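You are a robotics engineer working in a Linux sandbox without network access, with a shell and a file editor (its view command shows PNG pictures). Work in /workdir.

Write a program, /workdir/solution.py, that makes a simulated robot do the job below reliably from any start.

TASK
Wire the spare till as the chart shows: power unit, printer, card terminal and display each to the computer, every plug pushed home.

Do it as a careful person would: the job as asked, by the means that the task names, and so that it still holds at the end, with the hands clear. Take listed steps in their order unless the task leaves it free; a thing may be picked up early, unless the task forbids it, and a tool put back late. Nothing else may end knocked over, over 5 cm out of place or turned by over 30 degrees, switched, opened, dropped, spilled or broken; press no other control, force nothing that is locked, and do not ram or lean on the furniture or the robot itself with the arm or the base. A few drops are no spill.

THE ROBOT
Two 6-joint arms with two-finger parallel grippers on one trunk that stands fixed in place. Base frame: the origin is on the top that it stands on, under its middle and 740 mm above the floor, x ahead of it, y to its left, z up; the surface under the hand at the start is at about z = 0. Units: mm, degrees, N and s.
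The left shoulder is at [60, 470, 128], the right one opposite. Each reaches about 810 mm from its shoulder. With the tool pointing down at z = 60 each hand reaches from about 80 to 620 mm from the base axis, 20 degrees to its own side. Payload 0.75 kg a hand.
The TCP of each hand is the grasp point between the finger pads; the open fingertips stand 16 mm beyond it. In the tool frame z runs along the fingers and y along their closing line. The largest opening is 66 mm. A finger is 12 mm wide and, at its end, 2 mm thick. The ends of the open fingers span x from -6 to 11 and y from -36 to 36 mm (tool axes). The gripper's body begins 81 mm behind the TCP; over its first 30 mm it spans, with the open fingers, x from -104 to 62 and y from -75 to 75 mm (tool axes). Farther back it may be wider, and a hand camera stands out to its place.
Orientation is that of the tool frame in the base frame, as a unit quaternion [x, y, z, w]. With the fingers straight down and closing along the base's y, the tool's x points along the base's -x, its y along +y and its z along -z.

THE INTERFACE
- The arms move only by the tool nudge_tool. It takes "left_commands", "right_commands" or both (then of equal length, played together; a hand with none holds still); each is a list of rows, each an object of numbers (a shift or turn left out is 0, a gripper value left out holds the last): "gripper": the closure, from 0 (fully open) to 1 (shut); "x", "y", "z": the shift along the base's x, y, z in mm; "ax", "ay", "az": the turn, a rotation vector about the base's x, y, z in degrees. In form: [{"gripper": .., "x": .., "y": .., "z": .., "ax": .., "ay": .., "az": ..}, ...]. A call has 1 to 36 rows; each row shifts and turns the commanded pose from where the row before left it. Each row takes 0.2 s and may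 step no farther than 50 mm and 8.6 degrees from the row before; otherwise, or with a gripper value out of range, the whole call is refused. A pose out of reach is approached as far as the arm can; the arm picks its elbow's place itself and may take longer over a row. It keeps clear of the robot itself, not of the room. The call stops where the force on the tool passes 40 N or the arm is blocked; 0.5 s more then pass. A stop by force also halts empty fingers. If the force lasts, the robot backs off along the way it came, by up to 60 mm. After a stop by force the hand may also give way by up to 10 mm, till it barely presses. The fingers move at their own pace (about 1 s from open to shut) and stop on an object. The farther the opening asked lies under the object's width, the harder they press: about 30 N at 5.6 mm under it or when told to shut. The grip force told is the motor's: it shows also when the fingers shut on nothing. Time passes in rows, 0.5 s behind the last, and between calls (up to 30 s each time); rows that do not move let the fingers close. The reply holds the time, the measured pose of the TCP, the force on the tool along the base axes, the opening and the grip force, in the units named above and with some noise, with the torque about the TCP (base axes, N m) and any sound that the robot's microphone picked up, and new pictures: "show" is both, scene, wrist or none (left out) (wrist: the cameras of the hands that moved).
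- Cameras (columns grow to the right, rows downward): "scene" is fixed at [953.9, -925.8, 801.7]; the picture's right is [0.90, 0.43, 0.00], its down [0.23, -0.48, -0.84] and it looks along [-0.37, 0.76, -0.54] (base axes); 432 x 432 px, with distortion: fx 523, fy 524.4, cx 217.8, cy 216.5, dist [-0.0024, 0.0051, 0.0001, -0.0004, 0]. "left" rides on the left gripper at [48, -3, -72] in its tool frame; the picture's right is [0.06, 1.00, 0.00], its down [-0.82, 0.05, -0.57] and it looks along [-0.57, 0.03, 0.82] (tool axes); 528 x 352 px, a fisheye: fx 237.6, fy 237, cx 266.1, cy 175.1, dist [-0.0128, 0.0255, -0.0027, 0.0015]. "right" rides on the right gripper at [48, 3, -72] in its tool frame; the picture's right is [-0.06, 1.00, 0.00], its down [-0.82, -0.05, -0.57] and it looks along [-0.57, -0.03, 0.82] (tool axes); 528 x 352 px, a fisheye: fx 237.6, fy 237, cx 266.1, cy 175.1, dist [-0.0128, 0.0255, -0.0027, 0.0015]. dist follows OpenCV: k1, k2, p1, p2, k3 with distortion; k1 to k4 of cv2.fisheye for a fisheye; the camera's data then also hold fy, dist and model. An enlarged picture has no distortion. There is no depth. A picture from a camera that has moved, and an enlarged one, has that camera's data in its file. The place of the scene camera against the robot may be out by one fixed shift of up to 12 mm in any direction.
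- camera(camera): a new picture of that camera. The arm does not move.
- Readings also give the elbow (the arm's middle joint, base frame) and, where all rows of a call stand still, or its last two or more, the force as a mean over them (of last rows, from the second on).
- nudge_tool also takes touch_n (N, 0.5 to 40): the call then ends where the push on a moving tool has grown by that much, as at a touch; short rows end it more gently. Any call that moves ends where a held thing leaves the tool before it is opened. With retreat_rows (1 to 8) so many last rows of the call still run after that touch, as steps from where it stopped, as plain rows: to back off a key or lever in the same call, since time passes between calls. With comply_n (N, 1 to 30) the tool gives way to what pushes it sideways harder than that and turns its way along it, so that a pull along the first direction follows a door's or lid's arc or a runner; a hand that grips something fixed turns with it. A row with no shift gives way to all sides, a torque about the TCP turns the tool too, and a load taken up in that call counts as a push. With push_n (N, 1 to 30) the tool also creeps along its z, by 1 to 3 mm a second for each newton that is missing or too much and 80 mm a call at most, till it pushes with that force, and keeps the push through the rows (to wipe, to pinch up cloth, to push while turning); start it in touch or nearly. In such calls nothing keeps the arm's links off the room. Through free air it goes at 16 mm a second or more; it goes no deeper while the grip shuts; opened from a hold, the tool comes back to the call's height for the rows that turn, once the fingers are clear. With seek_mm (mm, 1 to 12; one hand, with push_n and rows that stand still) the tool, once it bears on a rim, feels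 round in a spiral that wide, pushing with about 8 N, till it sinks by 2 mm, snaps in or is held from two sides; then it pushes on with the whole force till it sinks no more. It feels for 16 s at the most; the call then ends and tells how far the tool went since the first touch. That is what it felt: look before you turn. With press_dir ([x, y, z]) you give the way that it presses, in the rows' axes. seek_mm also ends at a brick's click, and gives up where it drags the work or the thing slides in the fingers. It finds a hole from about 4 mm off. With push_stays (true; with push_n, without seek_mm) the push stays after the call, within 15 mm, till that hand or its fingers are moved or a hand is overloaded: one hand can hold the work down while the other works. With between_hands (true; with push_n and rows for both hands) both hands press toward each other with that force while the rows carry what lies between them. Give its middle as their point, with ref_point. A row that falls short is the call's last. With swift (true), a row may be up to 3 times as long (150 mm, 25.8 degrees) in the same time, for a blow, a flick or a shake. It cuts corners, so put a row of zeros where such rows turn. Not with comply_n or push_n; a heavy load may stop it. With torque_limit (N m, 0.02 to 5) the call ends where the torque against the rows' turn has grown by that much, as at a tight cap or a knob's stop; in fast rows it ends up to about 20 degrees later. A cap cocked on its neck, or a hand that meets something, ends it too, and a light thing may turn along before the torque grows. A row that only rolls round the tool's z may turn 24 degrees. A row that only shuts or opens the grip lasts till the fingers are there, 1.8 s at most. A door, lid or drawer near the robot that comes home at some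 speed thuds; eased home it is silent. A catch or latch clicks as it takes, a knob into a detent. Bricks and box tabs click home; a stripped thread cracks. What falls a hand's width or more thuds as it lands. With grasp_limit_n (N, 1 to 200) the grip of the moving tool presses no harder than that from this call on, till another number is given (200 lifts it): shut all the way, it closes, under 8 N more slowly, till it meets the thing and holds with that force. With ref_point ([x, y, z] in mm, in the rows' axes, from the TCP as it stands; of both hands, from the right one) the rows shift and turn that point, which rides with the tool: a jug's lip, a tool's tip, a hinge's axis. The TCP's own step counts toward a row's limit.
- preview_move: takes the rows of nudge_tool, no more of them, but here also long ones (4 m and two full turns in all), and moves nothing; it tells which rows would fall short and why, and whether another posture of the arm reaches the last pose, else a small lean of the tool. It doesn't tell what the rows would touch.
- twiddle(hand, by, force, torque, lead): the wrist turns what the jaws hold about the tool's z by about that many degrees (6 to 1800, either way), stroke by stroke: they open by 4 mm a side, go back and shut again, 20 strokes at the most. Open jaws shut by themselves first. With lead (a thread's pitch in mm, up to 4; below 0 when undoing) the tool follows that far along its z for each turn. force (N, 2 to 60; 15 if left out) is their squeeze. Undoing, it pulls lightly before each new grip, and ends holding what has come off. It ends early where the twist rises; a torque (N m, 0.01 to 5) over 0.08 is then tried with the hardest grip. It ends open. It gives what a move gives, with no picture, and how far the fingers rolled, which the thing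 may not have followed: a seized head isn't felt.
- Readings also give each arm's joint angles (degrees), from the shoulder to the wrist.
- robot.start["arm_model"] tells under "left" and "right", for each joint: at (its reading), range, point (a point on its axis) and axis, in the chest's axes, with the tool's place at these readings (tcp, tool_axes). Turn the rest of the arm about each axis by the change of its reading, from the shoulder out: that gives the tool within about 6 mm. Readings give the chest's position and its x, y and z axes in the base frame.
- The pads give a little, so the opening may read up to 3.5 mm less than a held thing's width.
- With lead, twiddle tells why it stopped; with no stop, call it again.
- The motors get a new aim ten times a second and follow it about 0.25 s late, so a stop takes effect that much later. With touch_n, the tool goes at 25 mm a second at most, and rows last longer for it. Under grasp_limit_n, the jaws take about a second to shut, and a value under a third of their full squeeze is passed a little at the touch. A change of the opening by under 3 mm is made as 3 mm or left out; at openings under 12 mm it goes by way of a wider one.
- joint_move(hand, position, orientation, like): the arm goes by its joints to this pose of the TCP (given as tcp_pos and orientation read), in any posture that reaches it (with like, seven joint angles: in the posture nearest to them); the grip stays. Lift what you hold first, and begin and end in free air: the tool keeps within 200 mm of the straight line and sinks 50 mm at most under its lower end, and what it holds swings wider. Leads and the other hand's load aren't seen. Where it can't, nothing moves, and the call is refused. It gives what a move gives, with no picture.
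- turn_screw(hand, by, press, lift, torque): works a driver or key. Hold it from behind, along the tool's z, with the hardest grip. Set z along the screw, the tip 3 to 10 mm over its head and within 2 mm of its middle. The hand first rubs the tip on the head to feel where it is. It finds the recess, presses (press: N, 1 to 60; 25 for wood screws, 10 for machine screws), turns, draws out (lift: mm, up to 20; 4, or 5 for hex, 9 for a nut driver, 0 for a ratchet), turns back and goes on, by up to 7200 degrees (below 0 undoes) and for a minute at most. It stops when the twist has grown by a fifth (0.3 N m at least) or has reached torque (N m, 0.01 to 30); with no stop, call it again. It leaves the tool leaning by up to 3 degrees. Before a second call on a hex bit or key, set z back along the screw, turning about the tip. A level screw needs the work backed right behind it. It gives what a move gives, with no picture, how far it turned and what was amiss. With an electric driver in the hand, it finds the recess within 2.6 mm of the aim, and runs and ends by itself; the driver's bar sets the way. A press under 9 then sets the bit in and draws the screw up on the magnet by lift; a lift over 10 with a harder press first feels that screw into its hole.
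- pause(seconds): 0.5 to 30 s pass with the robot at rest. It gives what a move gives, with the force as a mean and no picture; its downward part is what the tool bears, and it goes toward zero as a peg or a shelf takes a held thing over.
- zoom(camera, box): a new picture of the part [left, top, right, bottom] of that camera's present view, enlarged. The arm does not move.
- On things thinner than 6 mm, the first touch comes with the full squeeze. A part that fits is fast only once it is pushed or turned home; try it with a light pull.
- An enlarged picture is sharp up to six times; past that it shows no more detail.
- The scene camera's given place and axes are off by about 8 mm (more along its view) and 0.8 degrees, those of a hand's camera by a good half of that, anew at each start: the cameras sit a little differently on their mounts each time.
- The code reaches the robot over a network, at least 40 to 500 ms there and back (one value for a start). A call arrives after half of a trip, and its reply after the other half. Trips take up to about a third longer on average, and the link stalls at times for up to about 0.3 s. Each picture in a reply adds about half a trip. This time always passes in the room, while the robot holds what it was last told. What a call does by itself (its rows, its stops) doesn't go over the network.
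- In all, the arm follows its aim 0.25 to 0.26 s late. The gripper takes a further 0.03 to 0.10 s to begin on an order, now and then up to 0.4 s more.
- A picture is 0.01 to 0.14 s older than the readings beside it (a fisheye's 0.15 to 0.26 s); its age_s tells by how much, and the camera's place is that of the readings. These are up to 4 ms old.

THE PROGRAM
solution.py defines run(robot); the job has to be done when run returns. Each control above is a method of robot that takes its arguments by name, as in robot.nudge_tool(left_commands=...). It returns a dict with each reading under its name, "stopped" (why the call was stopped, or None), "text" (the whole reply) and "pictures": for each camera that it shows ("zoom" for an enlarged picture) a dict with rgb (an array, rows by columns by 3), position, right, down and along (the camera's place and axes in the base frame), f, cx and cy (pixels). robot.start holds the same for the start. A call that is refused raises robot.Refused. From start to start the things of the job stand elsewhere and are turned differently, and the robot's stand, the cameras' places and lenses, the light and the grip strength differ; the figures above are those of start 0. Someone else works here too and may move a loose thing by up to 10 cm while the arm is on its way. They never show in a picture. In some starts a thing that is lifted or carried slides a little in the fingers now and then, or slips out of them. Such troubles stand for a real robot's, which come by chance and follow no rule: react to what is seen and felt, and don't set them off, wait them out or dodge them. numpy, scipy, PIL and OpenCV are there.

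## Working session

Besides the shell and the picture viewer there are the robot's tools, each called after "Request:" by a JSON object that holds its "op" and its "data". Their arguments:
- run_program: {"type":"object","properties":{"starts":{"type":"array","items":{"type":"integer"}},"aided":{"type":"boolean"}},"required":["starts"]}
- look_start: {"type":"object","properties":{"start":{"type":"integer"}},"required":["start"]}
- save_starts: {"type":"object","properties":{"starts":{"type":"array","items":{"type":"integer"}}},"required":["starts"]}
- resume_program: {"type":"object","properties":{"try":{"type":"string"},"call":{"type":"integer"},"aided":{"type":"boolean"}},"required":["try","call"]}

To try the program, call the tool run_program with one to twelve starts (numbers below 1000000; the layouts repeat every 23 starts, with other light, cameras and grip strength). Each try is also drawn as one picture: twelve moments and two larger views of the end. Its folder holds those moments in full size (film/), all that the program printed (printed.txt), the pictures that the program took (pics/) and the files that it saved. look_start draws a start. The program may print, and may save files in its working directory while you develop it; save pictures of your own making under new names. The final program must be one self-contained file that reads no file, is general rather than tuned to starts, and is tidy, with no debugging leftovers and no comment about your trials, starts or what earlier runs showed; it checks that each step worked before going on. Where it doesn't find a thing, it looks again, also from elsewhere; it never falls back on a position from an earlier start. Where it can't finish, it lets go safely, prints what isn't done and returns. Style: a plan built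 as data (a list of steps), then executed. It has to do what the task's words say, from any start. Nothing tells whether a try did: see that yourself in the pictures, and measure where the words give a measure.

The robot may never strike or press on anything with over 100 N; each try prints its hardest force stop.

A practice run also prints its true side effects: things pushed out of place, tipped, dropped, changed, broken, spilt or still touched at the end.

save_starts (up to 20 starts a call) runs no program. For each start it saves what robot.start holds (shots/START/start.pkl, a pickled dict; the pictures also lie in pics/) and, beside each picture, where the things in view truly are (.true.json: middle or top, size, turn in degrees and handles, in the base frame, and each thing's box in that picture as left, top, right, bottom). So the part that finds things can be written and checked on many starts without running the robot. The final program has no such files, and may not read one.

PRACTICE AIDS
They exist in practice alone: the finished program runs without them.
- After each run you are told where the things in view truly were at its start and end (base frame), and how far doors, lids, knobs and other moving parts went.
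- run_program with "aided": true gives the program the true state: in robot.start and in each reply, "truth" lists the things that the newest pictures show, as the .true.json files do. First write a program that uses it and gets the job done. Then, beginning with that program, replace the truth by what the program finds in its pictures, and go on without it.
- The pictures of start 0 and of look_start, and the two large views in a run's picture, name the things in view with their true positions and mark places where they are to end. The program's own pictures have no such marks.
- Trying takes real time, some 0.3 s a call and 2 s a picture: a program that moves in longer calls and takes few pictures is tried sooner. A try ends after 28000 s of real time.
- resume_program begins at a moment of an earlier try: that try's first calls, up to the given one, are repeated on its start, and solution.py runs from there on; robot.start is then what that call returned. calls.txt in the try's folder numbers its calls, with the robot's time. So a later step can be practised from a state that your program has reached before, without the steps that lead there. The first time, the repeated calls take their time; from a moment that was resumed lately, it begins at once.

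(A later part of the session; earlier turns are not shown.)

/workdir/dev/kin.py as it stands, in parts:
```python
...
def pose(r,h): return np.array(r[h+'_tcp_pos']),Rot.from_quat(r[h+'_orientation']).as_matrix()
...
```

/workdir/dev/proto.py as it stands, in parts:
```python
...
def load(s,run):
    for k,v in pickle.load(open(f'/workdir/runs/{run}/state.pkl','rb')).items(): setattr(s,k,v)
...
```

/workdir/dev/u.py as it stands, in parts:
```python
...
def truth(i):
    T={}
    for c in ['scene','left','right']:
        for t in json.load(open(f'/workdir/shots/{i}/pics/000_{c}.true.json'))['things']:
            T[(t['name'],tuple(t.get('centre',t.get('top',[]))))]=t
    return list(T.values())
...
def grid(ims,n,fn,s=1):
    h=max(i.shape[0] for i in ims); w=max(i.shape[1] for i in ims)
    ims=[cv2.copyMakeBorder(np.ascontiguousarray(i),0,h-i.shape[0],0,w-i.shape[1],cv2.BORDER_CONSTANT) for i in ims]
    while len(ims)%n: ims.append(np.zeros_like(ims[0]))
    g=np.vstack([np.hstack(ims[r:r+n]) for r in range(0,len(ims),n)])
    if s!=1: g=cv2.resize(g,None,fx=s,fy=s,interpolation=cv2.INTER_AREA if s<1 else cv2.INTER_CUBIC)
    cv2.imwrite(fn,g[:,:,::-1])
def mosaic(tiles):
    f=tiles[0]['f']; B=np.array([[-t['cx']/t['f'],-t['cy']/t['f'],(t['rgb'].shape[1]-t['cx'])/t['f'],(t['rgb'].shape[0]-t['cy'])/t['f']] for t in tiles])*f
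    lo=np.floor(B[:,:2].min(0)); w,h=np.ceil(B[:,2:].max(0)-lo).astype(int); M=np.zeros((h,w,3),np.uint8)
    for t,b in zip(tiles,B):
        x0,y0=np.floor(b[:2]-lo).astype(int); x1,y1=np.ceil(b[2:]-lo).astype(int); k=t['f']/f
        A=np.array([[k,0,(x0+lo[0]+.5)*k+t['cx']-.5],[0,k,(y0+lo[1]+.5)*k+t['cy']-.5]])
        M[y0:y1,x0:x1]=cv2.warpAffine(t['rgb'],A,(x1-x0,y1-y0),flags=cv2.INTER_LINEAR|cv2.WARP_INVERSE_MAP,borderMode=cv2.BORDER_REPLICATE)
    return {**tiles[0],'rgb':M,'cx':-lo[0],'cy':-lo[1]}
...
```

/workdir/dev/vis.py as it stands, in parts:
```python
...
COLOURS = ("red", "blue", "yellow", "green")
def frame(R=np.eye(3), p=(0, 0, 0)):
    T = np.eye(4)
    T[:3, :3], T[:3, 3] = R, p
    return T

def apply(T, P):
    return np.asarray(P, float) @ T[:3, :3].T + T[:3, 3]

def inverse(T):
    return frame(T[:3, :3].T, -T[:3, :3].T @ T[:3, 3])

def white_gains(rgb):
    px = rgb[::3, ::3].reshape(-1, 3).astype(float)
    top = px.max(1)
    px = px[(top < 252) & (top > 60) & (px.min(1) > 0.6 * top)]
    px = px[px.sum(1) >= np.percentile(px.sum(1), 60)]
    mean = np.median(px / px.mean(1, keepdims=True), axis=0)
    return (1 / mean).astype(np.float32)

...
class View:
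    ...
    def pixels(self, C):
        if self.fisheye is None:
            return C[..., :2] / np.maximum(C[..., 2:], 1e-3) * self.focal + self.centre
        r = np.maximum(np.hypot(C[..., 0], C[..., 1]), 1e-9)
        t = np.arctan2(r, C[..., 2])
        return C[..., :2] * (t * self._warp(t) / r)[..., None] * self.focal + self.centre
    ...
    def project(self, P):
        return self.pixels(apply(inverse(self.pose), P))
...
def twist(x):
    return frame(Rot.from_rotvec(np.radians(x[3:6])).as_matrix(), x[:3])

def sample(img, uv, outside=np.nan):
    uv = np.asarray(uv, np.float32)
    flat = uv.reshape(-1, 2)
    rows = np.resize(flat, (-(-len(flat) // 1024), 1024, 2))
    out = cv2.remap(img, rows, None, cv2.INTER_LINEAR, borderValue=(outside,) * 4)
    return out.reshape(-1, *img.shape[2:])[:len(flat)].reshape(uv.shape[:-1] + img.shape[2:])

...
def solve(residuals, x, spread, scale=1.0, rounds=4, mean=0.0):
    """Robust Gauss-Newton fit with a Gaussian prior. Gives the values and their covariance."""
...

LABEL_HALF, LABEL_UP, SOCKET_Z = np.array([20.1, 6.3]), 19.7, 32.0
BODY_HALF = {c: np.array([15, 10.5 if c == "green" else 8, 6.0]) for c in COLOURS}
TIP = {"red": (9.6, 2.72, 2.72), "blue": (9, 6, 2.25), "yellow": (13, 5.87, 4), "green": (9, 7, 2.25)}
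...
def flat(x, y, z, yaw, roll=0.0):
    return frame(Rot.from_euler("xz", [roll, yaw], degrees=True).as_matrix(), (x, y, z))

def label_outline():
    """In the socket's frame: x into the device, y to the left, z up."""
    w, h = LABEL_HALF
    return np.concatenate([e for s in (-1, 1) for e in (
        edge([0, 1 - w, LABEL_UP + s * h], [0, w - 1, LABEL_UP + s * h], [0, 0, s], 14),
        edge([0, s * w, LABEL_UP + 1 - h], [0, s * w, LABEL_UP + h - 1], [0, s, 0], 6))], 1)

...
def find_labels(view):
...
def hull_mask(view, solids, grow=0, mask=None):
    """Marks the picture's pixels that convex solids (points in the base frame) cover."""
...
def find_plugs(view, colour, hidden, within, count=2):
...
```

View /workdir/v/a.png

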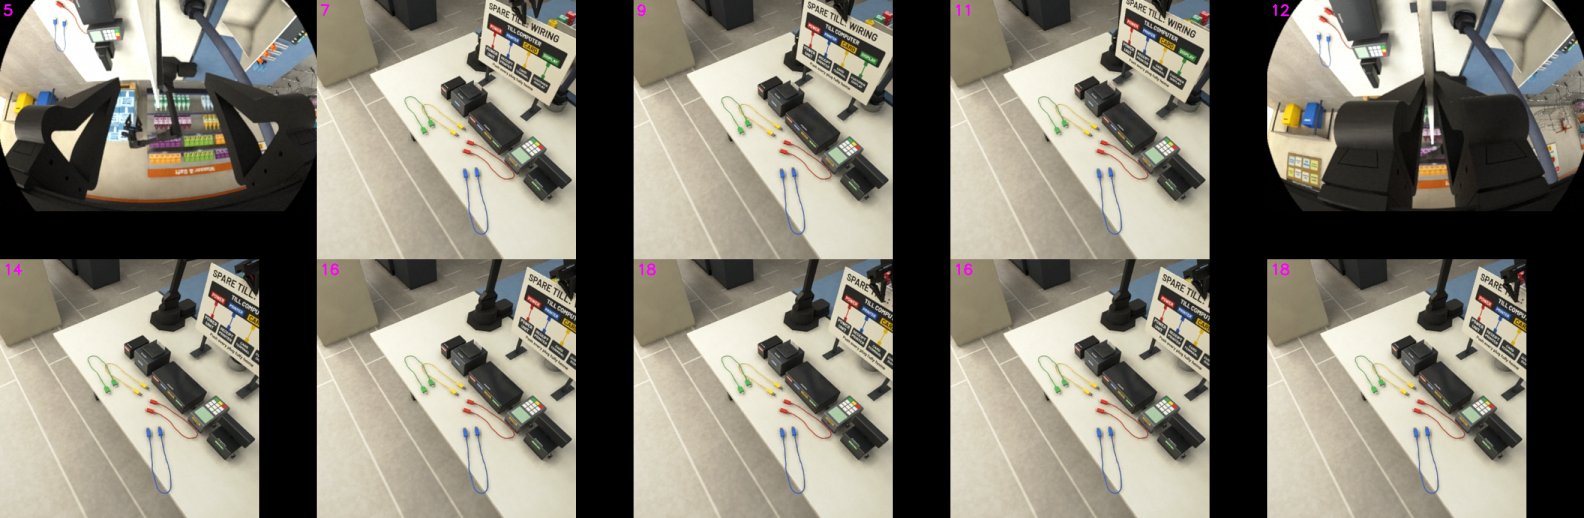

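```bash
cd /workdir/dev; sed -i 's/19.7, 32.0/19.7, 36.0/' vis.py; cat > geo.py <<'E'
from u import *; from vis import *
VS={}
for s in range(23,35):
  L=pickle.load(open(f'../runs/009_start{s}/log.pkl','rb'))
  sv=View(mosaic([r['pictures']['zoom'] for n,k,r in L[2:18]]),white_gains(L[1][2]['pictures']['scene']['rgb']))
  lab=find_labels(sv); fx=np.median([l[1][0,3] for l in lab]); sg=1 if fx>300 else -1
  hid=hull_mask(sv,[apply(T,label_outline()[0]) for c,T,_ in lab],3)
  within=lambda P:(abs((P[:,0]-fx)*sg-145)<155)&(abs(P[:,1])<650); A=[];B=[]
  for c in COLOURS:
    F=sorted(find_plugs(sv,c,hid,within),key=lambda p:p[0][0,3]); TT=sorted([t for t in truth(s%23) if t['name']==c+' plug'],key=lambda t:t['centre'][0])
    for i,t in enumerate(TT):
      T=flat(*t['centre'],t['yaw']+90)@frame(p=[(10-TIP[c][0])/2,0,0])
      if len(F)==2 and F[i][1]>.5: A.append(T[:3,3]); B.append(sv.project(F[i][0][:3,3]))
  x,_=solve(lambda x:(sv.pixels(apply(inverse(sv.pose@twist(x)),np.array(A)))-B).ravel(),np.zeros(6),[12,12,18,.6,.6,.6],.5); sv.pose=sv.pose@twist(x)
  lab=sorted(find_labels(sv),key=lambda l:l[1][1,3])
  print(s,' '.join('%s(%.0f,%.0f|%.0f)'%(c[0],T[0,3],T[1,3],sh*10) for c,T,sh in lab))
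  t=[t for t in truth(s%23) if 'chart' in t['name']][0]; C=flat(*t['centre'][:2],0,t['yaw']-90)
  VS[s]=(sv,C,lab)
pickle.dump({s:(v.rgb,v.focal,v.centre,v.pose,C,lab) for s,(v,C,lab) in VS.items()},open('geo.pkl','wb'))
ims=[]
for s,(v,C,lab) in VS.items():
    yy,zz=np.meshgrid(np.arange(-240,240,1.),np.arange(440,-10,-1.))
    ims.append(sample(v.img,v.project(apply(C,np.stack([yy*0+2,yy,zz],-1))),0).clip(0,255).astype(np.uint8))
grid(ims[:1]+ims[2:3]+ims[5:6],3,'../v/a.png'); grid(ims,6,'../v/b.png',.4)
E
python geo.py
```

```text
23 r(425,-310|7) b(425,-195|8) r(426,-78|7) b(425,-26|8) y(425,26|6) g(425,78|7) y(425,180|6) g(426,301|8)
24 r(425,-361|6) b(425,-245|9) r(425,-128|7) b(425,-76|8) g(425,28|8) y(426,131|8) g(426,250|8)
25 r(425,-360|8) b(425,-245|8) r(425,-128|8) b(425,-76|10) g(425,28|10) y(425,130|8) g(425,250|8)
26 r(426,-411|7) b(425,-296|10) r(425,-179|10) b(425,-127|9) y(425,-74|8) g(425,-22|8) y(424,80|8) g(424,200|9)
27 r(424,-361|8) b(424,-245|9) r(424,-128|7) b(425,-76|9) g(425,28|8) y(425,130|7)
28 r(425,-360|8) b(425,-245|9) r(426,-127|9) b(425,-75|8) y(426,-23|8) g(426,29|8) y(426,130|9) g(426,250|10)
29 r(375,-361|8) b(375,-245|8) r(375,-129|7) b(375,-76|9) y(375,-24|6) g(375,28|10) y(375,130|8) g(375,250|9)
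30 r(425,-361|8) b(425,-245|8) r(425,-128|9) b(425,-76|8) y(425,-24|7) g(425,28|9) y(425,130|8) g(425,250|8)
31 r(426,-361|9) b(426,-245|10) r(426,-129|9) b(425,-76|8) y(425,-24|7) g(425,28|8) y(425,129|9) g(425,249|8)
32 g(174,-350|9) y(174,-230|7) g(174,-128|8) y(175,-76|6) b(174,-24|8) r(174,28|8) b(174,145|8) r(174,259|7)
33 r(426,-360|7) b(426,-244|8) r(427,-127|10) b(426,-76|9) y(426,-23|8) g(426,28|8) y(427,130|8) g(425,250|10)
34 r(424,-361|10) b(424,-245|9) r(425,-128|8) b(425,-76|10) y(425,-24|10) g(425,28|7) y(425,130|10) g(425,251|9)
```

View /workdir/v/a.png

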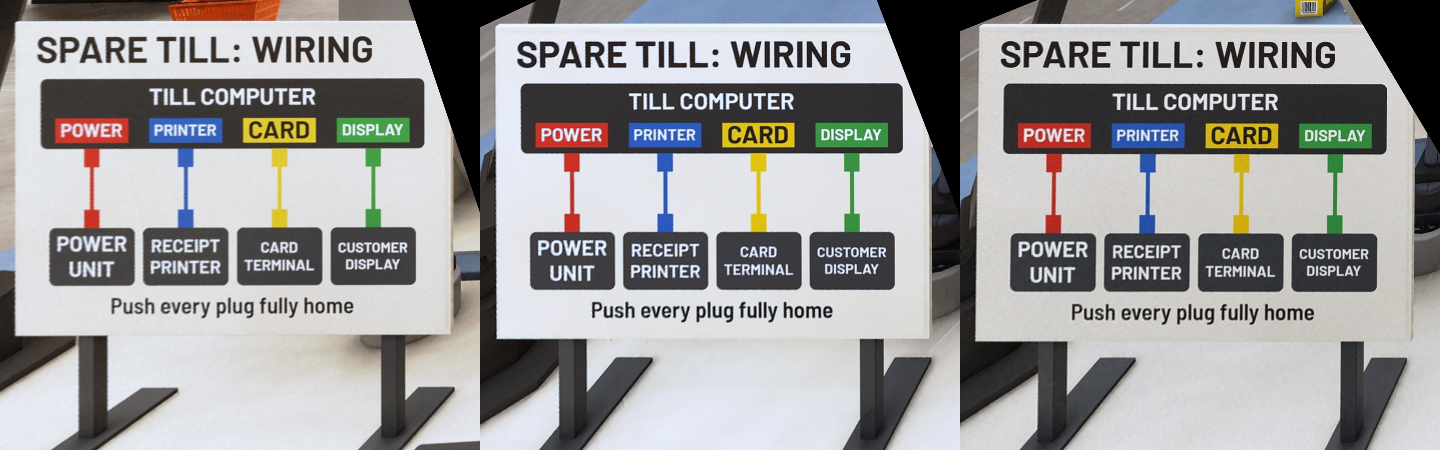

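View /workdir/v/b.png

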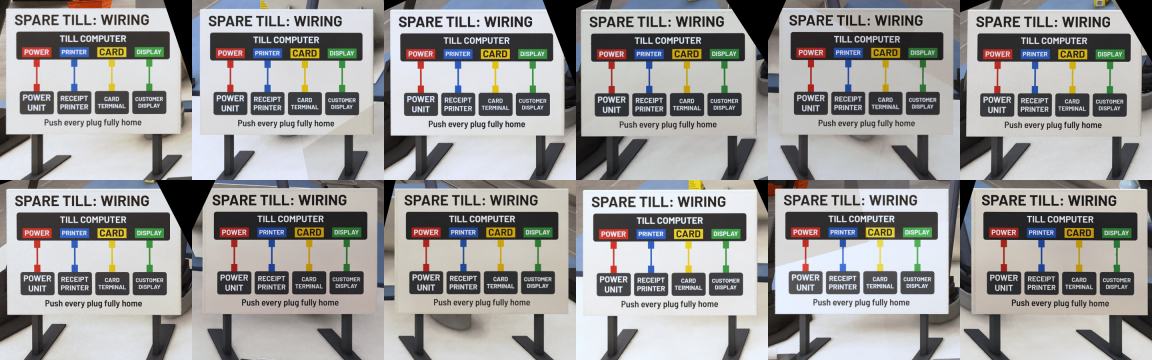

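```bash
cd /workdir; ls; ls dev runs; wc -l dev/*.py; cat dev/kin.py; cat dev/h.py
```

```text
dev
pics
runs
shots
solution.py
start0
v
dev:
__pycache__
cal.pkl
cal.py
cal2.py
dims.py
fing.py
fr.npy
fr.py
fr2.py
fr3.py
geo.pkl
geo.py
h.py
kin.py
lay.py
pd.py
pics.py
proto.py
t1.py
t2.py
u.py
vis.py

runs:
003_start1
004_start20
005_start13
005_start19
005_start3
005_start9
006_start0
007_start20
008_start20
009_start23
009_start24
009_start25
009_start26
009_start27
009_start28
009_start29
009_start30
009_start31
009_start32
009_start33
009_start34
010_start0
011_start0
012_start19
013_start19
014_start19
015_start19
016_start19
017_start19
018_start15
018_start3
018_start7
019_start13
   84 dev/cal.py
   25 dev/cal2.py
   21 dev/dims.py
   46 dev/fing.py
   18 dev/fr.py
    8 dev/fr2.py
   39 dev/fr3.py
   24 dev/geo.py
   52 dev/h.py
   32 dev/kin.py
   29 dev/lay.py
   60 dev/pd.py
    8 dev/pics.py
   51 dev/proto.py
   19 dev/t1.py
   18 dev/t2.py
   31 dev/u.py
  365 dev/vis.py
  930 total
import numpy as np
from scipy.spatial.transform import Rotation as Rot
def Rx(a): c,s=np.cos(a),np.sin(a); return np.array([[1,0,0],[0,c,-s],[0,s,c]])
def Ry(a): c,s=np.cos(a),np.sin(a); return np.array([[c,0,s],[0,1,0],[-s,0,c]])
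def Rz(a): c,s=np.cos(a),np.sin(a); return np.array([[c,-s,0],[s,c,0],[0,0,1]])
L1,L2,L3,BEND=305.9,300.0,199.7,np.radians(11.24)
SH={'left':np.array([60,470,128.0]),'right':np.array([60,-470,128.0])}
SG={'left':np.array([-1,1,1,-1,1,-1]),'right':np.ones(6)}
LO=np.radians([-175,-104,2,-175,-105,-175]); HI=np.radians([175,70,178,175,126,175])
def qof(r,h): return np.radians(np.delete(r[h+'_joint angles'],2))*SG[h]
def fk(h,q,par=None,full=False):
    l1,l2,l3,b=par if par is not None else (L1,L2,L3,BEND)
    A=Rz(q[0]); B=A@Ry(q[1]+b); e=SH[h]+B[:,2]*l1
    C=A@Ry(q[1]+q[2]); w=e+C[:,2]*l2
    D=C@Rz(q[3]); E=D@Ry(q[4]); R=E@Rz(q[5]); p=w+R[:,2]*l3
    if full: return p,R,[SH[h],SH[h],e,w,w,w],[A[:,2],A[:,1],A[:,1],C[:,2],D[:,1],E[:,2]]
    return p,R
def jac(h,q,pt=None):
    p,R,P,A=fk(h,q,full=True)
    if pt is not None: p=p+R@pt
    return np.array([np.r_[np.cross(a,p-o),a] for o,a in zip(P,A)]).T
def ik(h,p,R):
    w=p-R[:,2]*L3-SH[h]; d=np.linalg.norm(w)
    if d>L1+L2-0.01: return None
    q0=np.arctan2(w[1],w[0]); bend=np.arccos((d*d-L1*L1-L2*L2)/(2*L1*L2))
    up=np.arctan2(np.hypot(w[0],w[1]),w[2])-np.arctan2(L2*np.sin(bend),L1+L2*np.cos(bend))
    M=(Rz(q0)@Ry(up+bend)).T@R
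    return np.array([q0,up-BEND,bend+BEND,np.arctan2(M[1,2],M[0,2]),np.arccos(np.clip(M[2,2],-1,1)),np.arctan2(M[2,1],-M[2,0])])
def pose(r,h): return np.array(r[h+'_tcp_pos']),Rot.from_quat(r[h+'_orientation']).as_matrix()
def tool(head,lean=0):
    "head: direction of the tool's -x; lean>0: wrist moves ahead"
    return Rz(np.radians(head))@Ry(np.radians(180+lean))
import pickle,numpy as np,traceback
from kin import *
np.set_printoptions(precision=2,suppress=True,linewidth=170)
class H:
    def __init__(s,robot):
        s.robot=robot; s.r=robot.start; s.log=[('start',{},robot.start)]
        s.cmd={h:pose(s.r,h) for h in SH}
    def call(s,name,**k):
        r=getattr(s.robot,name)(**k); s.log.append((name,k,r))
        if 'left_tcp_pos' in r or 'right_tcp_pos' in r: s.r={**s.r,**r}
        return r
    def rows(s,h,p,R,step=30,turn=7):
        p0,R0=s.cmd[h]; d=np.array(p)-p0; w=np.degrees(Rot.from_matrix(R@R0.T).as_rotvec())
        n=max(1,int(np.ceil(max(np.linalg.norm(d)/step,np.linalg.norm(w)/turn))))
        s.cmd[h]=(np.array(p,float),R)
        return [dict(zip(['x','y','z','ax','ay','az'],map(float,np.r_[d,w]/n))) for _ in range(n)]
    def go(s,h,p,R,step=30,turn=7,still=0,**k):
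        rows=s.rows(h,p,R,step,turn)+[{'x':0}]*still
        r=s.call('nudge_tool',**{h+'_commands':rows},**k); s.show(h); return r
    def grip(s,h,g,**k):
        r=s.call('nudge_tool',**{h+'_commands':[{'gripper':g}]},**k); s.show(h); return r
    def show(s,h):
        r=s.r; p,R=pose(r,h); pc,Rc=s.cmd[h]; qc=ik(h,pc,Rc)
        print(len(s.log)-1,'t%.1f'%r['clock'],p,'err',p-pc,'dq',np.degrees(qof(r,h)-qc) if qc is not None else None,'F',r[h+'_ft_force'],'g',r[h+'_grip_width'],r[h+'_finger_force'],r['stopped'] or '')
def wrap(f):
    def run(robot):
        s=H(robot)
        try: f(s)
        except Exception: print(traceback.format_exc())
        pickle.dump(s.log,open('log.pkl','wb'))
        print(' '*3000)
    return run
def jgo(s,targets,**k):
    "joint-space move of one or both hands"
    q0={h:ik(h,*s.cmd[h]) for h in targets}
    n=1
    while True:
        ok=True; rows={}
        for h,q in targets.items():
            P=[s.cmd[h]]+[fk(h,q0[h]+(q-q0[h])*t) for t in np.linspace(0,1,n+1)[1:]]
            D=np.array([np.r_[b[0]-a[0],np.degrees(Rot.from_matrix(b[1]@a[1].T).as_rotvec())] for a,b in zip(P,P[1:])])
            ok&=np.linalg.norm(D[:,:3],axis=1).max()<40 and np.linalg.norm(D[:,3:],axis=1).max()<8
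            rows[h]=[dict(zip(['x','y','z','ax','ay','az'],map(float,d))) for d in D]+[{'x':0}]*3
        if ok: break
        n+=1
    for h,q in targets.items(): s.cmd[h]=fk(h,q)
    for a in range(0,n+3,36):
        r=s.call('nudge_tool',**{h+'_commands':rows[h][a:a+36] for h in rows},**(k if a+36>=n+3 else {}))
    for h in targets: s.show(h)
    s.log[-1][1]['q']=dict(targets)
    return r
def park(h): return np.radians([45 if h=='left' else -45,-12,95,0,95,0])
```

```bash
cd /workdir; cat dev/vis.py
```

```text
import cv2
import numpy as np
from scipy.spatial.transform import Rotation as Rot
COLOURS = ("red", "blue", "yellow", "green")

def frame(R=np.eye(3), p=(0, 0, 0)):
    T = np.eye(4)
    T[:3, :3], T[:3, 3] = R, p
    return T

def apply(T, P):
    return np.asarray(P, float) @ T[:3, :3].T + T[:3, 3]

def inverse(T):
    return frame(T[:3, :3].T, -T[:3, :3].T @ T[:3, 3])

def white_gains(rgb):
    px = rgb[::3, ::3].reshape(-1, 3).astype(float)
    top = px.max(1)
    px = px[(top < 252) & (top > 60) & (px.min(1) > 0.6 * top)]
    px = px[px.sum(1) >= np.percentile(px.sum(1), 60)]
    mean = np.median(px / px.mean(1, keepdims=True), axis=0)
    return (1 / mean).astype(np.float32)

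HUES = {"red": (0, 27), "blue": (222, 36), "yellow": (52, 24), "green": (125, 44)}

def colourness(img, colour, relative=True):
    hue, sat, top = cv2.split(cv2.cvtColor(img, cv2.COLOR_RGB2HSV))
    middle, width = HUES[colour]
    member = np.clip((width - np.abs((hue - middle + 180) % 360 - 180)) / 8, 0, 1)
    return member * sat * top / (top + 30 if relative else 255)

class View:
    def __init__(self, pic, gains=None):
        self.rgb = np.asarray(pic["rgb"])
        self.img = self.rgb.astype(np.float32) * (white_gains(self.rgb) if gains is None else gains)
        self.focal = np.array([pic["f"], pic.get("fy", pic["f"])], float)
        self.centre = np.array([pic["cx"], pic["cy"]]) - 0.5
        self.fisheye = np.array(pic["dist"], float) if pic.get("model") == "fisheye" else None
        axes = np.array([pic["right"], pic["down"], pic["along"]], float).T
        self.told = self.pose = frame(Rot.from_matrix(axes).as_matrix(), pic["position"])
    def _warp(self, t):
        k, s = self.fisheye, t * t
        return 1 + s * (k[0] + s * (k[1] + s * (k[2] + s * k[3])))
    def pixels(self, C):
        if self.fisheye is None:
            return C[..., :2] / np.maximum(C[..., 2:], 1e-3) * self.focal + self.centre
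        r = np.maximum(np.hypot(C[..., 0], C[..., 1]), 1e-9)
        t = np.arctan2(r, C[..., 2])
        return C[..., :2] * (t * self._warp(t) / r)[..., None] * self.focal + self.centre
    def rays(self, uv):
        xy = (np.asarray(uv, float) - self.centre) / self.focal
        d = np.maximum(np.linalg.norm(xy, axis=-1, keepdims=True), 1e-9)
        t = np.arctan(d)
        if self.fisheye is not None:
            for _ in range(8):
                t = d / self._warp(t)
        return np.concatenate([xy / d * np.sin(t), np.cos(t)], -1)
    def project(self, P):
        return self.pixels(apply(inverse(self.pose), P))
    def at_height(self, uv, z):
        d = self.rays(uv) @ self.pose[:3, :3].T
        return self.pose[:3, 3] + d * (z - self.pose[2, 3]) / np.minimum(d[..., 2:], -1e-3)

def unit(v):
    v = np.asarray(v, float)
    return v / np.maximum(np.linalg.norm(v, axis=-1, keepdims=True), 1e-12)

def twist(x):
    return frame(Rot.from_rotvec(np.radians(x[3:6])).as_matrix(), x[:3])

def sample(img, uv, outside=np.nan):
    uv = np.asarray(uv, np.float32)
    flat = uv.reshape(-1, 2)
    rows = np.resize(flat, (-(-len(flat) // 1024), 1024, 2))
    out = cv2.remap(img, rows, None, cv2.INTER_LINEAR, borderValue=(outside,) * 4)
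    return out.reshape(-1, *img.shape[2:])[:len(flat)].reshape(uv.shape[:-1] + img.shape[2:])

def snap(signal, uv, normal, reach, blur=1.0):
    """Moves outline points along their normals to where the signal falls most steeply."""
    step = max(0.5, blur / 2)
    lag = np.arange(-4, 5) * step
    kernel = -lag * np.exp(-0.5 * (lag / blur) ** 2)
    kernel /= kernel[:4].sum()
    n = int(np.ceil(reach / step)) + 1
    t = np.arange(-n - 4, n + 5) * step
    profile = sample(signal, uv[:, None] + t[:, None] * normal[:, None])
    fall = np.nan_to_num(np.lib.stride_tricks.sliding_window_view(profile, 9, axis=1) @ kernel)
    fall = np.linalg.norm(fall, axis=2) if fall.ndim == 3 else fall
    t = t[4:-4]
    k = 1 + np.argmax((fall * (1 - 0.4 * (t / t[-1]) ** 2))[:, 1:-1], axis=1)
    a, b, c = (fall[np.arange(len(uv)), k + d] for d in (-1, 0, 1))
    shift = t[k] + step * np.clip(0.5 * (c - a) / np.maximum(2 * b - a - c, 1e-9), -1, 1)
    return uv + shift[:, None] * normal, np.where((b >= a) & (b >= c), b, 0)

def solve(residuals, x, spread, scale=1.0, rounds=4, mean=0.0):
    """Robust Gauss-Newton fit with a Gaussian prior. Gives the values and their covariance."""
    x, spread = np.array(x, float), np.asarray(spread, float)
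    for _ in range(rounds):
        r = residuals(x) / scale
        J = np.stack([(residuals(x + d) / scale - r) * 1e3 for d in np.eye(len(x)) * 1e-3], 1)
        step = np.zeros(len(x))
        for _ in range(4):
            w = 1 / (1 + ((r + J @ step) / 2) ** 2)
            A = J.T @ (J * w[:, None]) + np.diag(spread ** -2)
            step = -np.linalg.solve(A, J.T @ (w * r) + (x - mean) / spread ** 2)
        x += step
    return x, np.linalg.inv(A)

def outline_in(view, T, points, along, outward):
    """Pixels and outward image normals of outline points; T takes them to the camera's frame."""
    uv = view.pixels(apply(T, points))
    tangent = unit(view.pixels(apply(T, points + 0.1 * along)) - uv)
    normal = tangent[:, ::-1] * [1, -1]
    side = np.sum(normal * (view.pixels(apply(T, points + 0.1 * outward)) - uv), 1)
    return uv, normal * np.where(side < 0, -1, 1)[:, None]

def edge(a, b, outward, n):
    a, b = np.asarray(a, float), np.asarray(b, float)
    t = (np.arange(n)[:, None] + 0.5) / n
    return np.stack([a + t * (b - a), np.tile(unit(b - a), (n, 1)), np.tile(outward, (n, 1))])

LABEL_HALF, LABEL_UP, SOCKET_Z = np.array([20.1, 6.3]), 19.7, 36.0
BODY_HALF = {c: np.array([15, 10.5 if c == "green" else 8, 6.0]) for c in COLOURS}
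TIP = {"red": (9.6, 2.72, 2.72), "blue": (9, 6, 2.25), "yellow": (13, 5.87, 4), "green": (9, 7, 2.25)}
ROUNDING, RELIEF, CHAMFER = 1.85, 10.0, 1.65
SIGNS = np.array([[x, y, z] for x in (-1, 1) for y in (-1, 1) for z in (-1, 1)], float)

def flat(x, y, z, yaw, roll=0.0):
    return frame(Rot.from_euler("xz", [roll, yaw], degrees=True).as_matrix(), (x, y, z))

def label_outline():
    """In the socket's frame: x into the device, y to the left, z up."""
    w, h = LABEL_HALF
    return np.concatenate([e for s in (-1, 1) for e in (
        edge([0, 1 - w, LABEL_UP + s * h], [0, w - 1, LABEL_UP + s * h], [0, 0, s], 14),
        edge([0, s * w, LABEL_UP + 1 - h], [0, s * w, LABEL_UP + h - 1], [0, s, 0], 6))], 1)

def ring(x, radius):
    a = np.arange(16) * np.pi / 8
    return np.stack([x + 0 * a, radius * np.cos(a), radius * np.sin(a)], 1)

def plug_solids(colour):
    """Body, strain relief, tip and the start of the cord, each as corners and a rounding."""
    half, (length, w, h) = BODY_HALF[colour], TIP[colour]
    tip = [ring(half[0] + x, w - less) if colour == "red" else SIGNS[:4] * [0, w - less, h - less] + [half[0] + x, 0, 0]
           for x, less in ((0, 0), (length - CHAMFER, 0), (length, CHAMFER))]
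    tail = -half[0] - RELIEF
    return [(SIGNS * (half - ROUNDING), ROUNDING), (np.r_[ring(-half[0], 4.17), ring(tail, 2.93)], 0),
            (np.concatenate(tip), 0), (np.r_[ring(tail, 1.7), ring(tail - 12, 2.2)], 0)]

def plug_outline(colour, eye, parts=3):
    """Silhouette of a plug from the eye, in the plug's frame: x towards the tip, z up."""
    axis = unit(-eye)
    side = unit(np.cross(axis, [0.9, 0.4, 0.01]))
    def seen(points):
        local = (points - eye) @ np.array([side, np.cross(axis, side), axis]).T
        return (np.linalg.norm(eye) * local[:, :2] / local[:, 2:]).astype(np.float32)
    hulls = [(corners[cv2.convexHull(seen(corners), returnPoints=False)[:, 0]], rounding) for corners, rounding in plug_solids(colour)]
    pieces = []
    for k, (hull, rounding) in enumerate(hulls[:parts]):
        closed = np.r_[hull, hull[:1]]
        run = np.r_[0, np.cumsum(np.linalg.norm(np.diff(seen(closed), axis=0), axis=1))]
        share, i = np.modf(np.interp(np.arange(0.4, run[-1] - 0.01, 0.8), run, np.arange(len(run))))
        a, b = closed[i.astype(int)], closed[i.astype(int) + 1]
        outward = unit(np.cross(a - eye, b - eye))
        outward *= np.sign(np.sum(outward * (a - hull.mean(0)), 1, keepdims=True))
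        points = a + share[:, None] * (b - a) + rounding * outward
        others = [other for m, other in enumerate(hulls) if m != k and (k, m, eye[0] < 15) != (0, 2, True)]
        free = np.all([[cv2.pointPolygonTest(polygon, p, True) < -0.7 - grow for p in seen(points).tolist()] for polygon, grow in ((seen(h), r) for h, r in others)], 0)
        pieces.append(np.stack([points, unit(b - a), outward])[:, free])
    return np.concatenate(pieces, 1)

class Patch:
    def __init__(self, view, point, radius):
        self.view = view
        C = apply(inverse(view.pose), point)
        uv = view.pixels(C + SIGNS * radius)
        size = view.img.shape[1::-1]
        self.low = np.clip(uv.min(0) - 12, 0, np.array(size) - 2).astype(int)
        high = np.clip(uv.max(0) + 12, self.low + 2, size).astype(int)
        self.img = view.img[self.low[1]:high[1], self.low[0]:high[0]]
        self.scale = view.focal[0] / (np.linalg.norm(C) if view.fisheye is not None else max(C[2], 1))

def fit_outline(patch, signal, pose, outline, spread, reaches, floor, hidden=None):
    """Refines an object's pose on the edges of a signal. Gives it with the share of edges found."""
    view, x = patch.view, np.zeros(6)
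    to_camera = inverse(view.pose) @ pose
    for reach in reaches:
        T = to_camera @ twist(x)
        E = outline(inverse(T)[:3, 3])
        uv, normal = outline_in(view, T, *E)
        px = max(1.5, reach * patch.scale)
        found, strength = snap(signal, uv - patch.low, normal, px, max(0.8, px / 8))
        found += patch.low
        good = strength > max(floor, 0.35 * np.percentile(strength, 75))
        if hidden is not None:
            good &= sample(hidden, found, 1) == 0
        if good.sum() < 6:
            return pose, 0.0
        def residuals(x):
            return np.sum((view.pixels(apply(to_camera @ twist(x), E[0][good])) - found[good]) * normal[good], 1)
        x, _ = solve(residuals, x, spread, max(0.4, px / 6), 2)
    patch.edges = (E[0][good], found[good], normal[good])
    return pose @ twist(x), np.sum(np.abs(residuals(x)) < max(0.9, 0.45 * patch.scale)) / len(uv)

def fit_label(view, colour, pose, spread=(8, 8, 1, .3, .3, 8), hidden=None):
    patch = Patch(view, apply(pose, [0, 0, LABEL_UP]), 26)
    k = int(np.clip(2.5 * patch.scale, 2, 15)) | 1
    signal = cv2.morphologyEx(colourness(patch.img, colour, False), cv2.MORPH_CLOSE, np.ones((k, k)))
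    return fit_outline(patch, signal, pose, lambda eye: label_outline(), spread, (4, 2, 1), 0.04, hidden) + (patch,)

def fit_plug(view, colour, pose, spread=(8, 8, .5, .5, .5, 15), hidden=None):
    patch = Patch(view, pose[:3, 3], 22)
    return fit_outline(patch, colourness(patch.img, colour, False), pose, lambda eye: plug_outline(colour, eye, 2), spread, (5, 3, 1.5, .8), 0.04, hidden) + (patch,)

def find_labels(view):
    labels = []
    for colour in COLOURS:
        mask = cv2.morphologyEx((colourness(view.img, colour) > 0.24).astype(np.uint8), cv2.MORPH_CLOSE, np.ones((5, 5)))
        for contour in cv2.findContours(mask, cv2.RETR_LIST, cv2.CHAIN_APPROX_SIMPLE)[0]:
            m = cv2.moments(cv2.convexHull(contour))
            if m["m00"] < 40: continue
            uv = np.array([m["m10"], m["m01"]]) / m["m00"]
            a = 0.5 * np.arctan2(2 * m["mu11"], m["mu20"] - m["mu02"])
            p, q = view.at_height([uv, uv + [np.cos(a), np.sin(a)]], SOCKET_Z + LABEL_UP)
            if not (-100 < p[0] < 750 and abs(p[1]) < 700): continue
            inward = np.cross(q - p, [0, 0, 1])
            inward *= np.sign(inward @ (p - view.pose[:3, 3]))
            pose = flat(p[0], p[1], SOCKET_Z, np.degrees(np.arctan2(inward[1], inward[0])))
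            area = cv2.contourArea(cv2.convexHull(view.project(apply(pose, label_outline()[0])).astype(np.float32)))
            if not 0.4 * area < m["m00"] < 2 * area: continue
            pose, share, _ = fit_label(view, colour, pose)
            E = label_outline()
            around = np.nanmedian(sample(view.img, view.project(apply(pose, E[0] + 3.5 * E[2]))).max(1))
            if share > 0.5 and around < 150: labels.append((colour, pose, share))
    return labels

def hull_mask(view, solids, grow=0, mask=None):
    """Marks the picture's pixels that convex solids (points in the base frame) cover."""
    mask = np.zeros(view.img.shape[:2], np.uint8) if mask is None else mask
    for points in solids:
        hull = cv2.convexHull(np.clip(view.project(points), -1e4, 1e4).round().astype(np.int32))
        cv2.fillConvexPoly(mask, hull, 1)
        if grow:
            cv2.polylines(mask, [hull], True, 1, int(2 * grow))
    return mask

def finger_slabs(gap):
    z = np.array([16, 8, 0, -10, -20, -30, -40, -50, -57])
    depth = 16 - z
    front, rear = -1.5 - 0.364 * depth, 8.4 + 0.196 * depth + 0.2 * np.maximum(depth - 35, 0)
    inner, outer = gap / 2 + 0.075 * depth, gap / 2 + np.minimum(1.7 + 0.447 * depth, 26)
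    rings = [[[(x, s * y, z[i]) for x in (front[i], rear[i]) for y in (inner[i], outer[i])] for i in range(len(z))] for s in (-1, 1)]
    return [np.array(a + b) for ring in rings for a, b in zip(ring, ring[1:])]

def plug_probes(colour):
    half = BODY_HALF[colour]
    body = [(x, y, 0, 1.0) for x in (-11, -5.5, 0, 5.5, 10) for y in (2 - half[1], 0, half[1] - 2)]
    tail = [(-x, 0, 0, 1.5) for x in (17, 21, 25, 29)]
    clear = [(x, s * y, 0, -0.6) for s in (-1, 1) for x, y in ((-24, 8), (-30, 8), (-7, half[1] + 7), (7, half[1] + 7), (22, 6))]
    return np.array(body + tail + clear + [(20, 0, 0, -2), (25, 0, 0, -1)])

def find_plugs(view, colour, hidden, within, count=2):
    mask = ((colourness(view.img, colour) > 0.24) & (hidden == 0)).astype(np.uint8)
    mask = cv2.morphologyEx(mask, cv2.MORPH_CLOSE, np.ones((3, 3)))
    soft = cv2.GaussianBlur(np.where(hidden, np.float32(0.4), mask), (0, 0), 1.2)
    probes = plug_probes(colour)
    grid = np.array([(x, y, 0) for x in range(-12, 13, 2) for y in range(-12, 13, 2)])
    turned = np.array([apply(flat(0, 0, 0, yaw), probes[:, :3]) for yaw in range(0, 360, 10)])
    plugs = []
    for _ in range(count + 3):
        v, u = np.nonzero(mask)
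        uv = np.stack([u, v], 1)
        if not len(uv): break
        P = view.at_height(uv, 6)
        thickness = cv2.distanceTransform(mask, cv2.DIST_L2, 5)[v, u] * np.linalg.norm(P - view.pose[:3, 3], axis=1) / view.focal[0]
        thickness *= within(P)
        if thickness.max() < 4.4: break
        middle = P[thickness.argmax()]
        scores = sample(soft, view.project(middle + grid[:, None, None] + turned), 0.4) @ probes[:, 3]
        i, j = np.unravel_index(scores.argmax(), scores.shape)
        pose, share, patch = fit_plug(view, colour, flat(*(middle + grid[i]), 10 * j), hidden=hidden)
        score = sample(soft, view.project(apply(pose, probes[:, :3])), 0.4) @ probes[:, 3] / 21
        if share > 0.3 and score > 0.5: plugs.append((pose, share, score))
        mask &= 1 - hull_mask(view, [apply(pose, SIGNS * BODY_HALF[colour]), middle + 4 * SIGNS])
    return sorted(plugs, key=lambda p: -p[1] - p[2])[:count]

RIM_HALF = {"red": (3.7, 3.7), "blue": (7.1, 3.15), "yellow": (6.95, 4.95), "green": (8.1, 3.15)}

def rim_outline(colour):
    w, h = RIM_HALF[colour]
    if colour == "red":
        a = np.arange(32) * np.pi / 16
        out = np.stack([0 * a, np.cos(a), np.sin(a)], 1)
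        return np.stack([w * out, np.cross([1, 0, 0], out), out])
    return np.concatenate([e for s in (-1, 1) for e in (
        edge([0, 1 - w, s * h], [0, w - 1, s * h], [0, 0, s], 10),
        edge([0, s * w, 0.8 - h], [0, s * w, h - 0.8], [0, s, 0], 8))], 1)

def snap_ridge(signal, uv, normal, reach, width):
    lag = np.arange(-12, 13) * width / 4
    kernel = (1 - (lag / width) ** 2) * np.exp(-0.5 * (lag / width) ** 2)
    kernel = (kernel - kernel.mean()) / kernel.clip(0).sum()
    n = int(np.ceil(4 * reach / width)) + 1
    t = np.arange(-n - 12, n + 13) * width / 4
    profile = sample(signal, uv[:, None] + t[:, None] * normal[:, None])
    fall = np.nan_to_num(np.lib.stride_tricks.sliding_window_view(profile, 25, axis=1) @ kernel)
    t = t[12:-12]
    k = 1 + np.argmax((fall * (1 - 0.4 * (t / t[-1]) ** 2))[:, 1:-1], axis=1)
    a, b, c = (fall[np.arange(len(uv)), k + d] for d in (-1, 0, 1))
    shift = t[k] + width / 4 * np.clip(0.5 * (c - a) / np.maximum(2 * b - a - c, 1e-9), -1, 1)
    return uv + shift[:, None] * normal, np.where((b >= a) & (b >= c), b, 0)

def fit_socket(view, colour, pose, hidden, search=14, spread=(8, 8, 8, 2, 2, 3)):
    light = np.log(view.img.min(2) + 25)
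    tint = cv2.morphologyEx(colourness(view.img, colour), cv2.MORPH_CLOSE, np.ones((11, 11)))
    ridge = np.clip(cv2.GaussianBlur(light, (0, 0), 1.5) - cv2.GaussianBlur(cv2.morphologyEx(cv2.blur(light, (2, 2)), cv2.MORPH_OPEN, np.ones((7, 7))), (0, 0), 1.5), 0, 0.3) / 0.3
    ridge = np.where(hidden, 0.3, ridge * (tint < 0.2)).astype(np.float32)
    marked = np.where(hidden, 0.5, tint > 0.2).astype(np.float32)
    rim, label = rim_outline(colour), label_outline()
    sight = unit(view.pose[:3, 3] - pose[:3, 3])
    scale = view.focal[0] / np.linalg.norm(view.pose[:3, 3] - pose[:3, 3])
    steps = np.arange(-search * scale, search * scale + 1, 2)
    shifts = np.stack(np.meshgrid(steps, steps), -1).reshape(-1, 1, 2)
    best = None
    for nearer in (-search / 2, 0, search / 2):
        T = frame(p=nearer * sight) @ pose
        score = sum(weight * sample(image, view.project(apply(T, points)) + shifts, 0.3).mean(1) for weight, image, points in (
            (1, ridge, rim[0]), (1, marked, label[0] - 1.5 * label[2]), (-1, marked, label[0] + 1.5 * label[2])))
        if best is None or score.max() > best[0]:
            ray = view.pose[:3, :3] @ view.rays(view.project(T[:3, 3]) + shifts[score.argmax(), 0])
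            best = score.max(), view.pose[:3, 3] + ray * np.linalg.norm(T[:3, 3] - view.pose[:3, 3])
    x = np.r_[apply(inverse(pose), best[1]), 0, 0, 0]
    to_camera = inverse(view.pose) @ pose
    E = np.concatenate([rim, label], 1)
    n = rim.shape[1]
    for reach in (5, 3, 2):
        uv, normal = outline_in(view, to_camera @ twist(x), *E)
        found, strength = (np.concatenate(part) for part in zip(snap_ridge(light, uv[:n], normal[:n], reach, 1.5), snap(tint, uv[n:], normal[n:], 1.5 * reach, 1.0)))
        good = (strength > 0.08) & (sample(hidden, found, 1) == 0)
        weight = np.where(np.arange(len(uv)) < n, 1, 0.5)[good]
        def residuals(x):
            return weight * np.sum((view.pixels(apply(to_camera @ twist(x), E[0][good])) - found[good]) * normal[good], 1)
        x, cov = solve(residuals, x, spread, 0.12 * reach, 2)
    r = np.abs(residuals(x))
    view.dbg = (found[good], np.sqrt(np.diag(cov)), np.median(r), best[0])
    return pose @ twist(x), np.sum(r[weight == 1] < 0.8) / n

def refine_plug(view, colour, pose, spread, hidden=None):
    to_camera = inverse(view.pose) @ pose
    D = inverse(pose) @ fit_plug(view, colour, pose, spread, hidden)[0]
    x = np.r_[D[:3, 3], Rot.from_matrix(D[:3, :3]).as_rotvec(degrees=True)]
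    for reach in (4, 2.5, 2):
        T = to_camera @ twist(x)
        E = plug_outline(colour, inverse(T)[:3, 3])
        uv, normal = outline_in(view, T, *E)
        found, strength = snap(view.img, uv, normal, reach, 0.8)
        shown = np.ones(len(uv), bool) if hidden is None else sample(hidden, found, 1) == 0
        good = (strength > 18) & shown
        def residuals(x):
            return np.sum((view.pixels(apply(to_camera @ twist(x), E[0][good])) - found[good]) * normal[good], 1)
        x, cov = solve(residuals, x, spread, 0.2 * reach, 2)
    view.dbg = (found[good], np.sqrt(np.diag(cov)), np.median(np.abs(residuals(x))), E[0][good])
    return pose @ twist(x), np.sum(np.abs(residuals(x)) < 0.8) / max(1, shown.sum())
```

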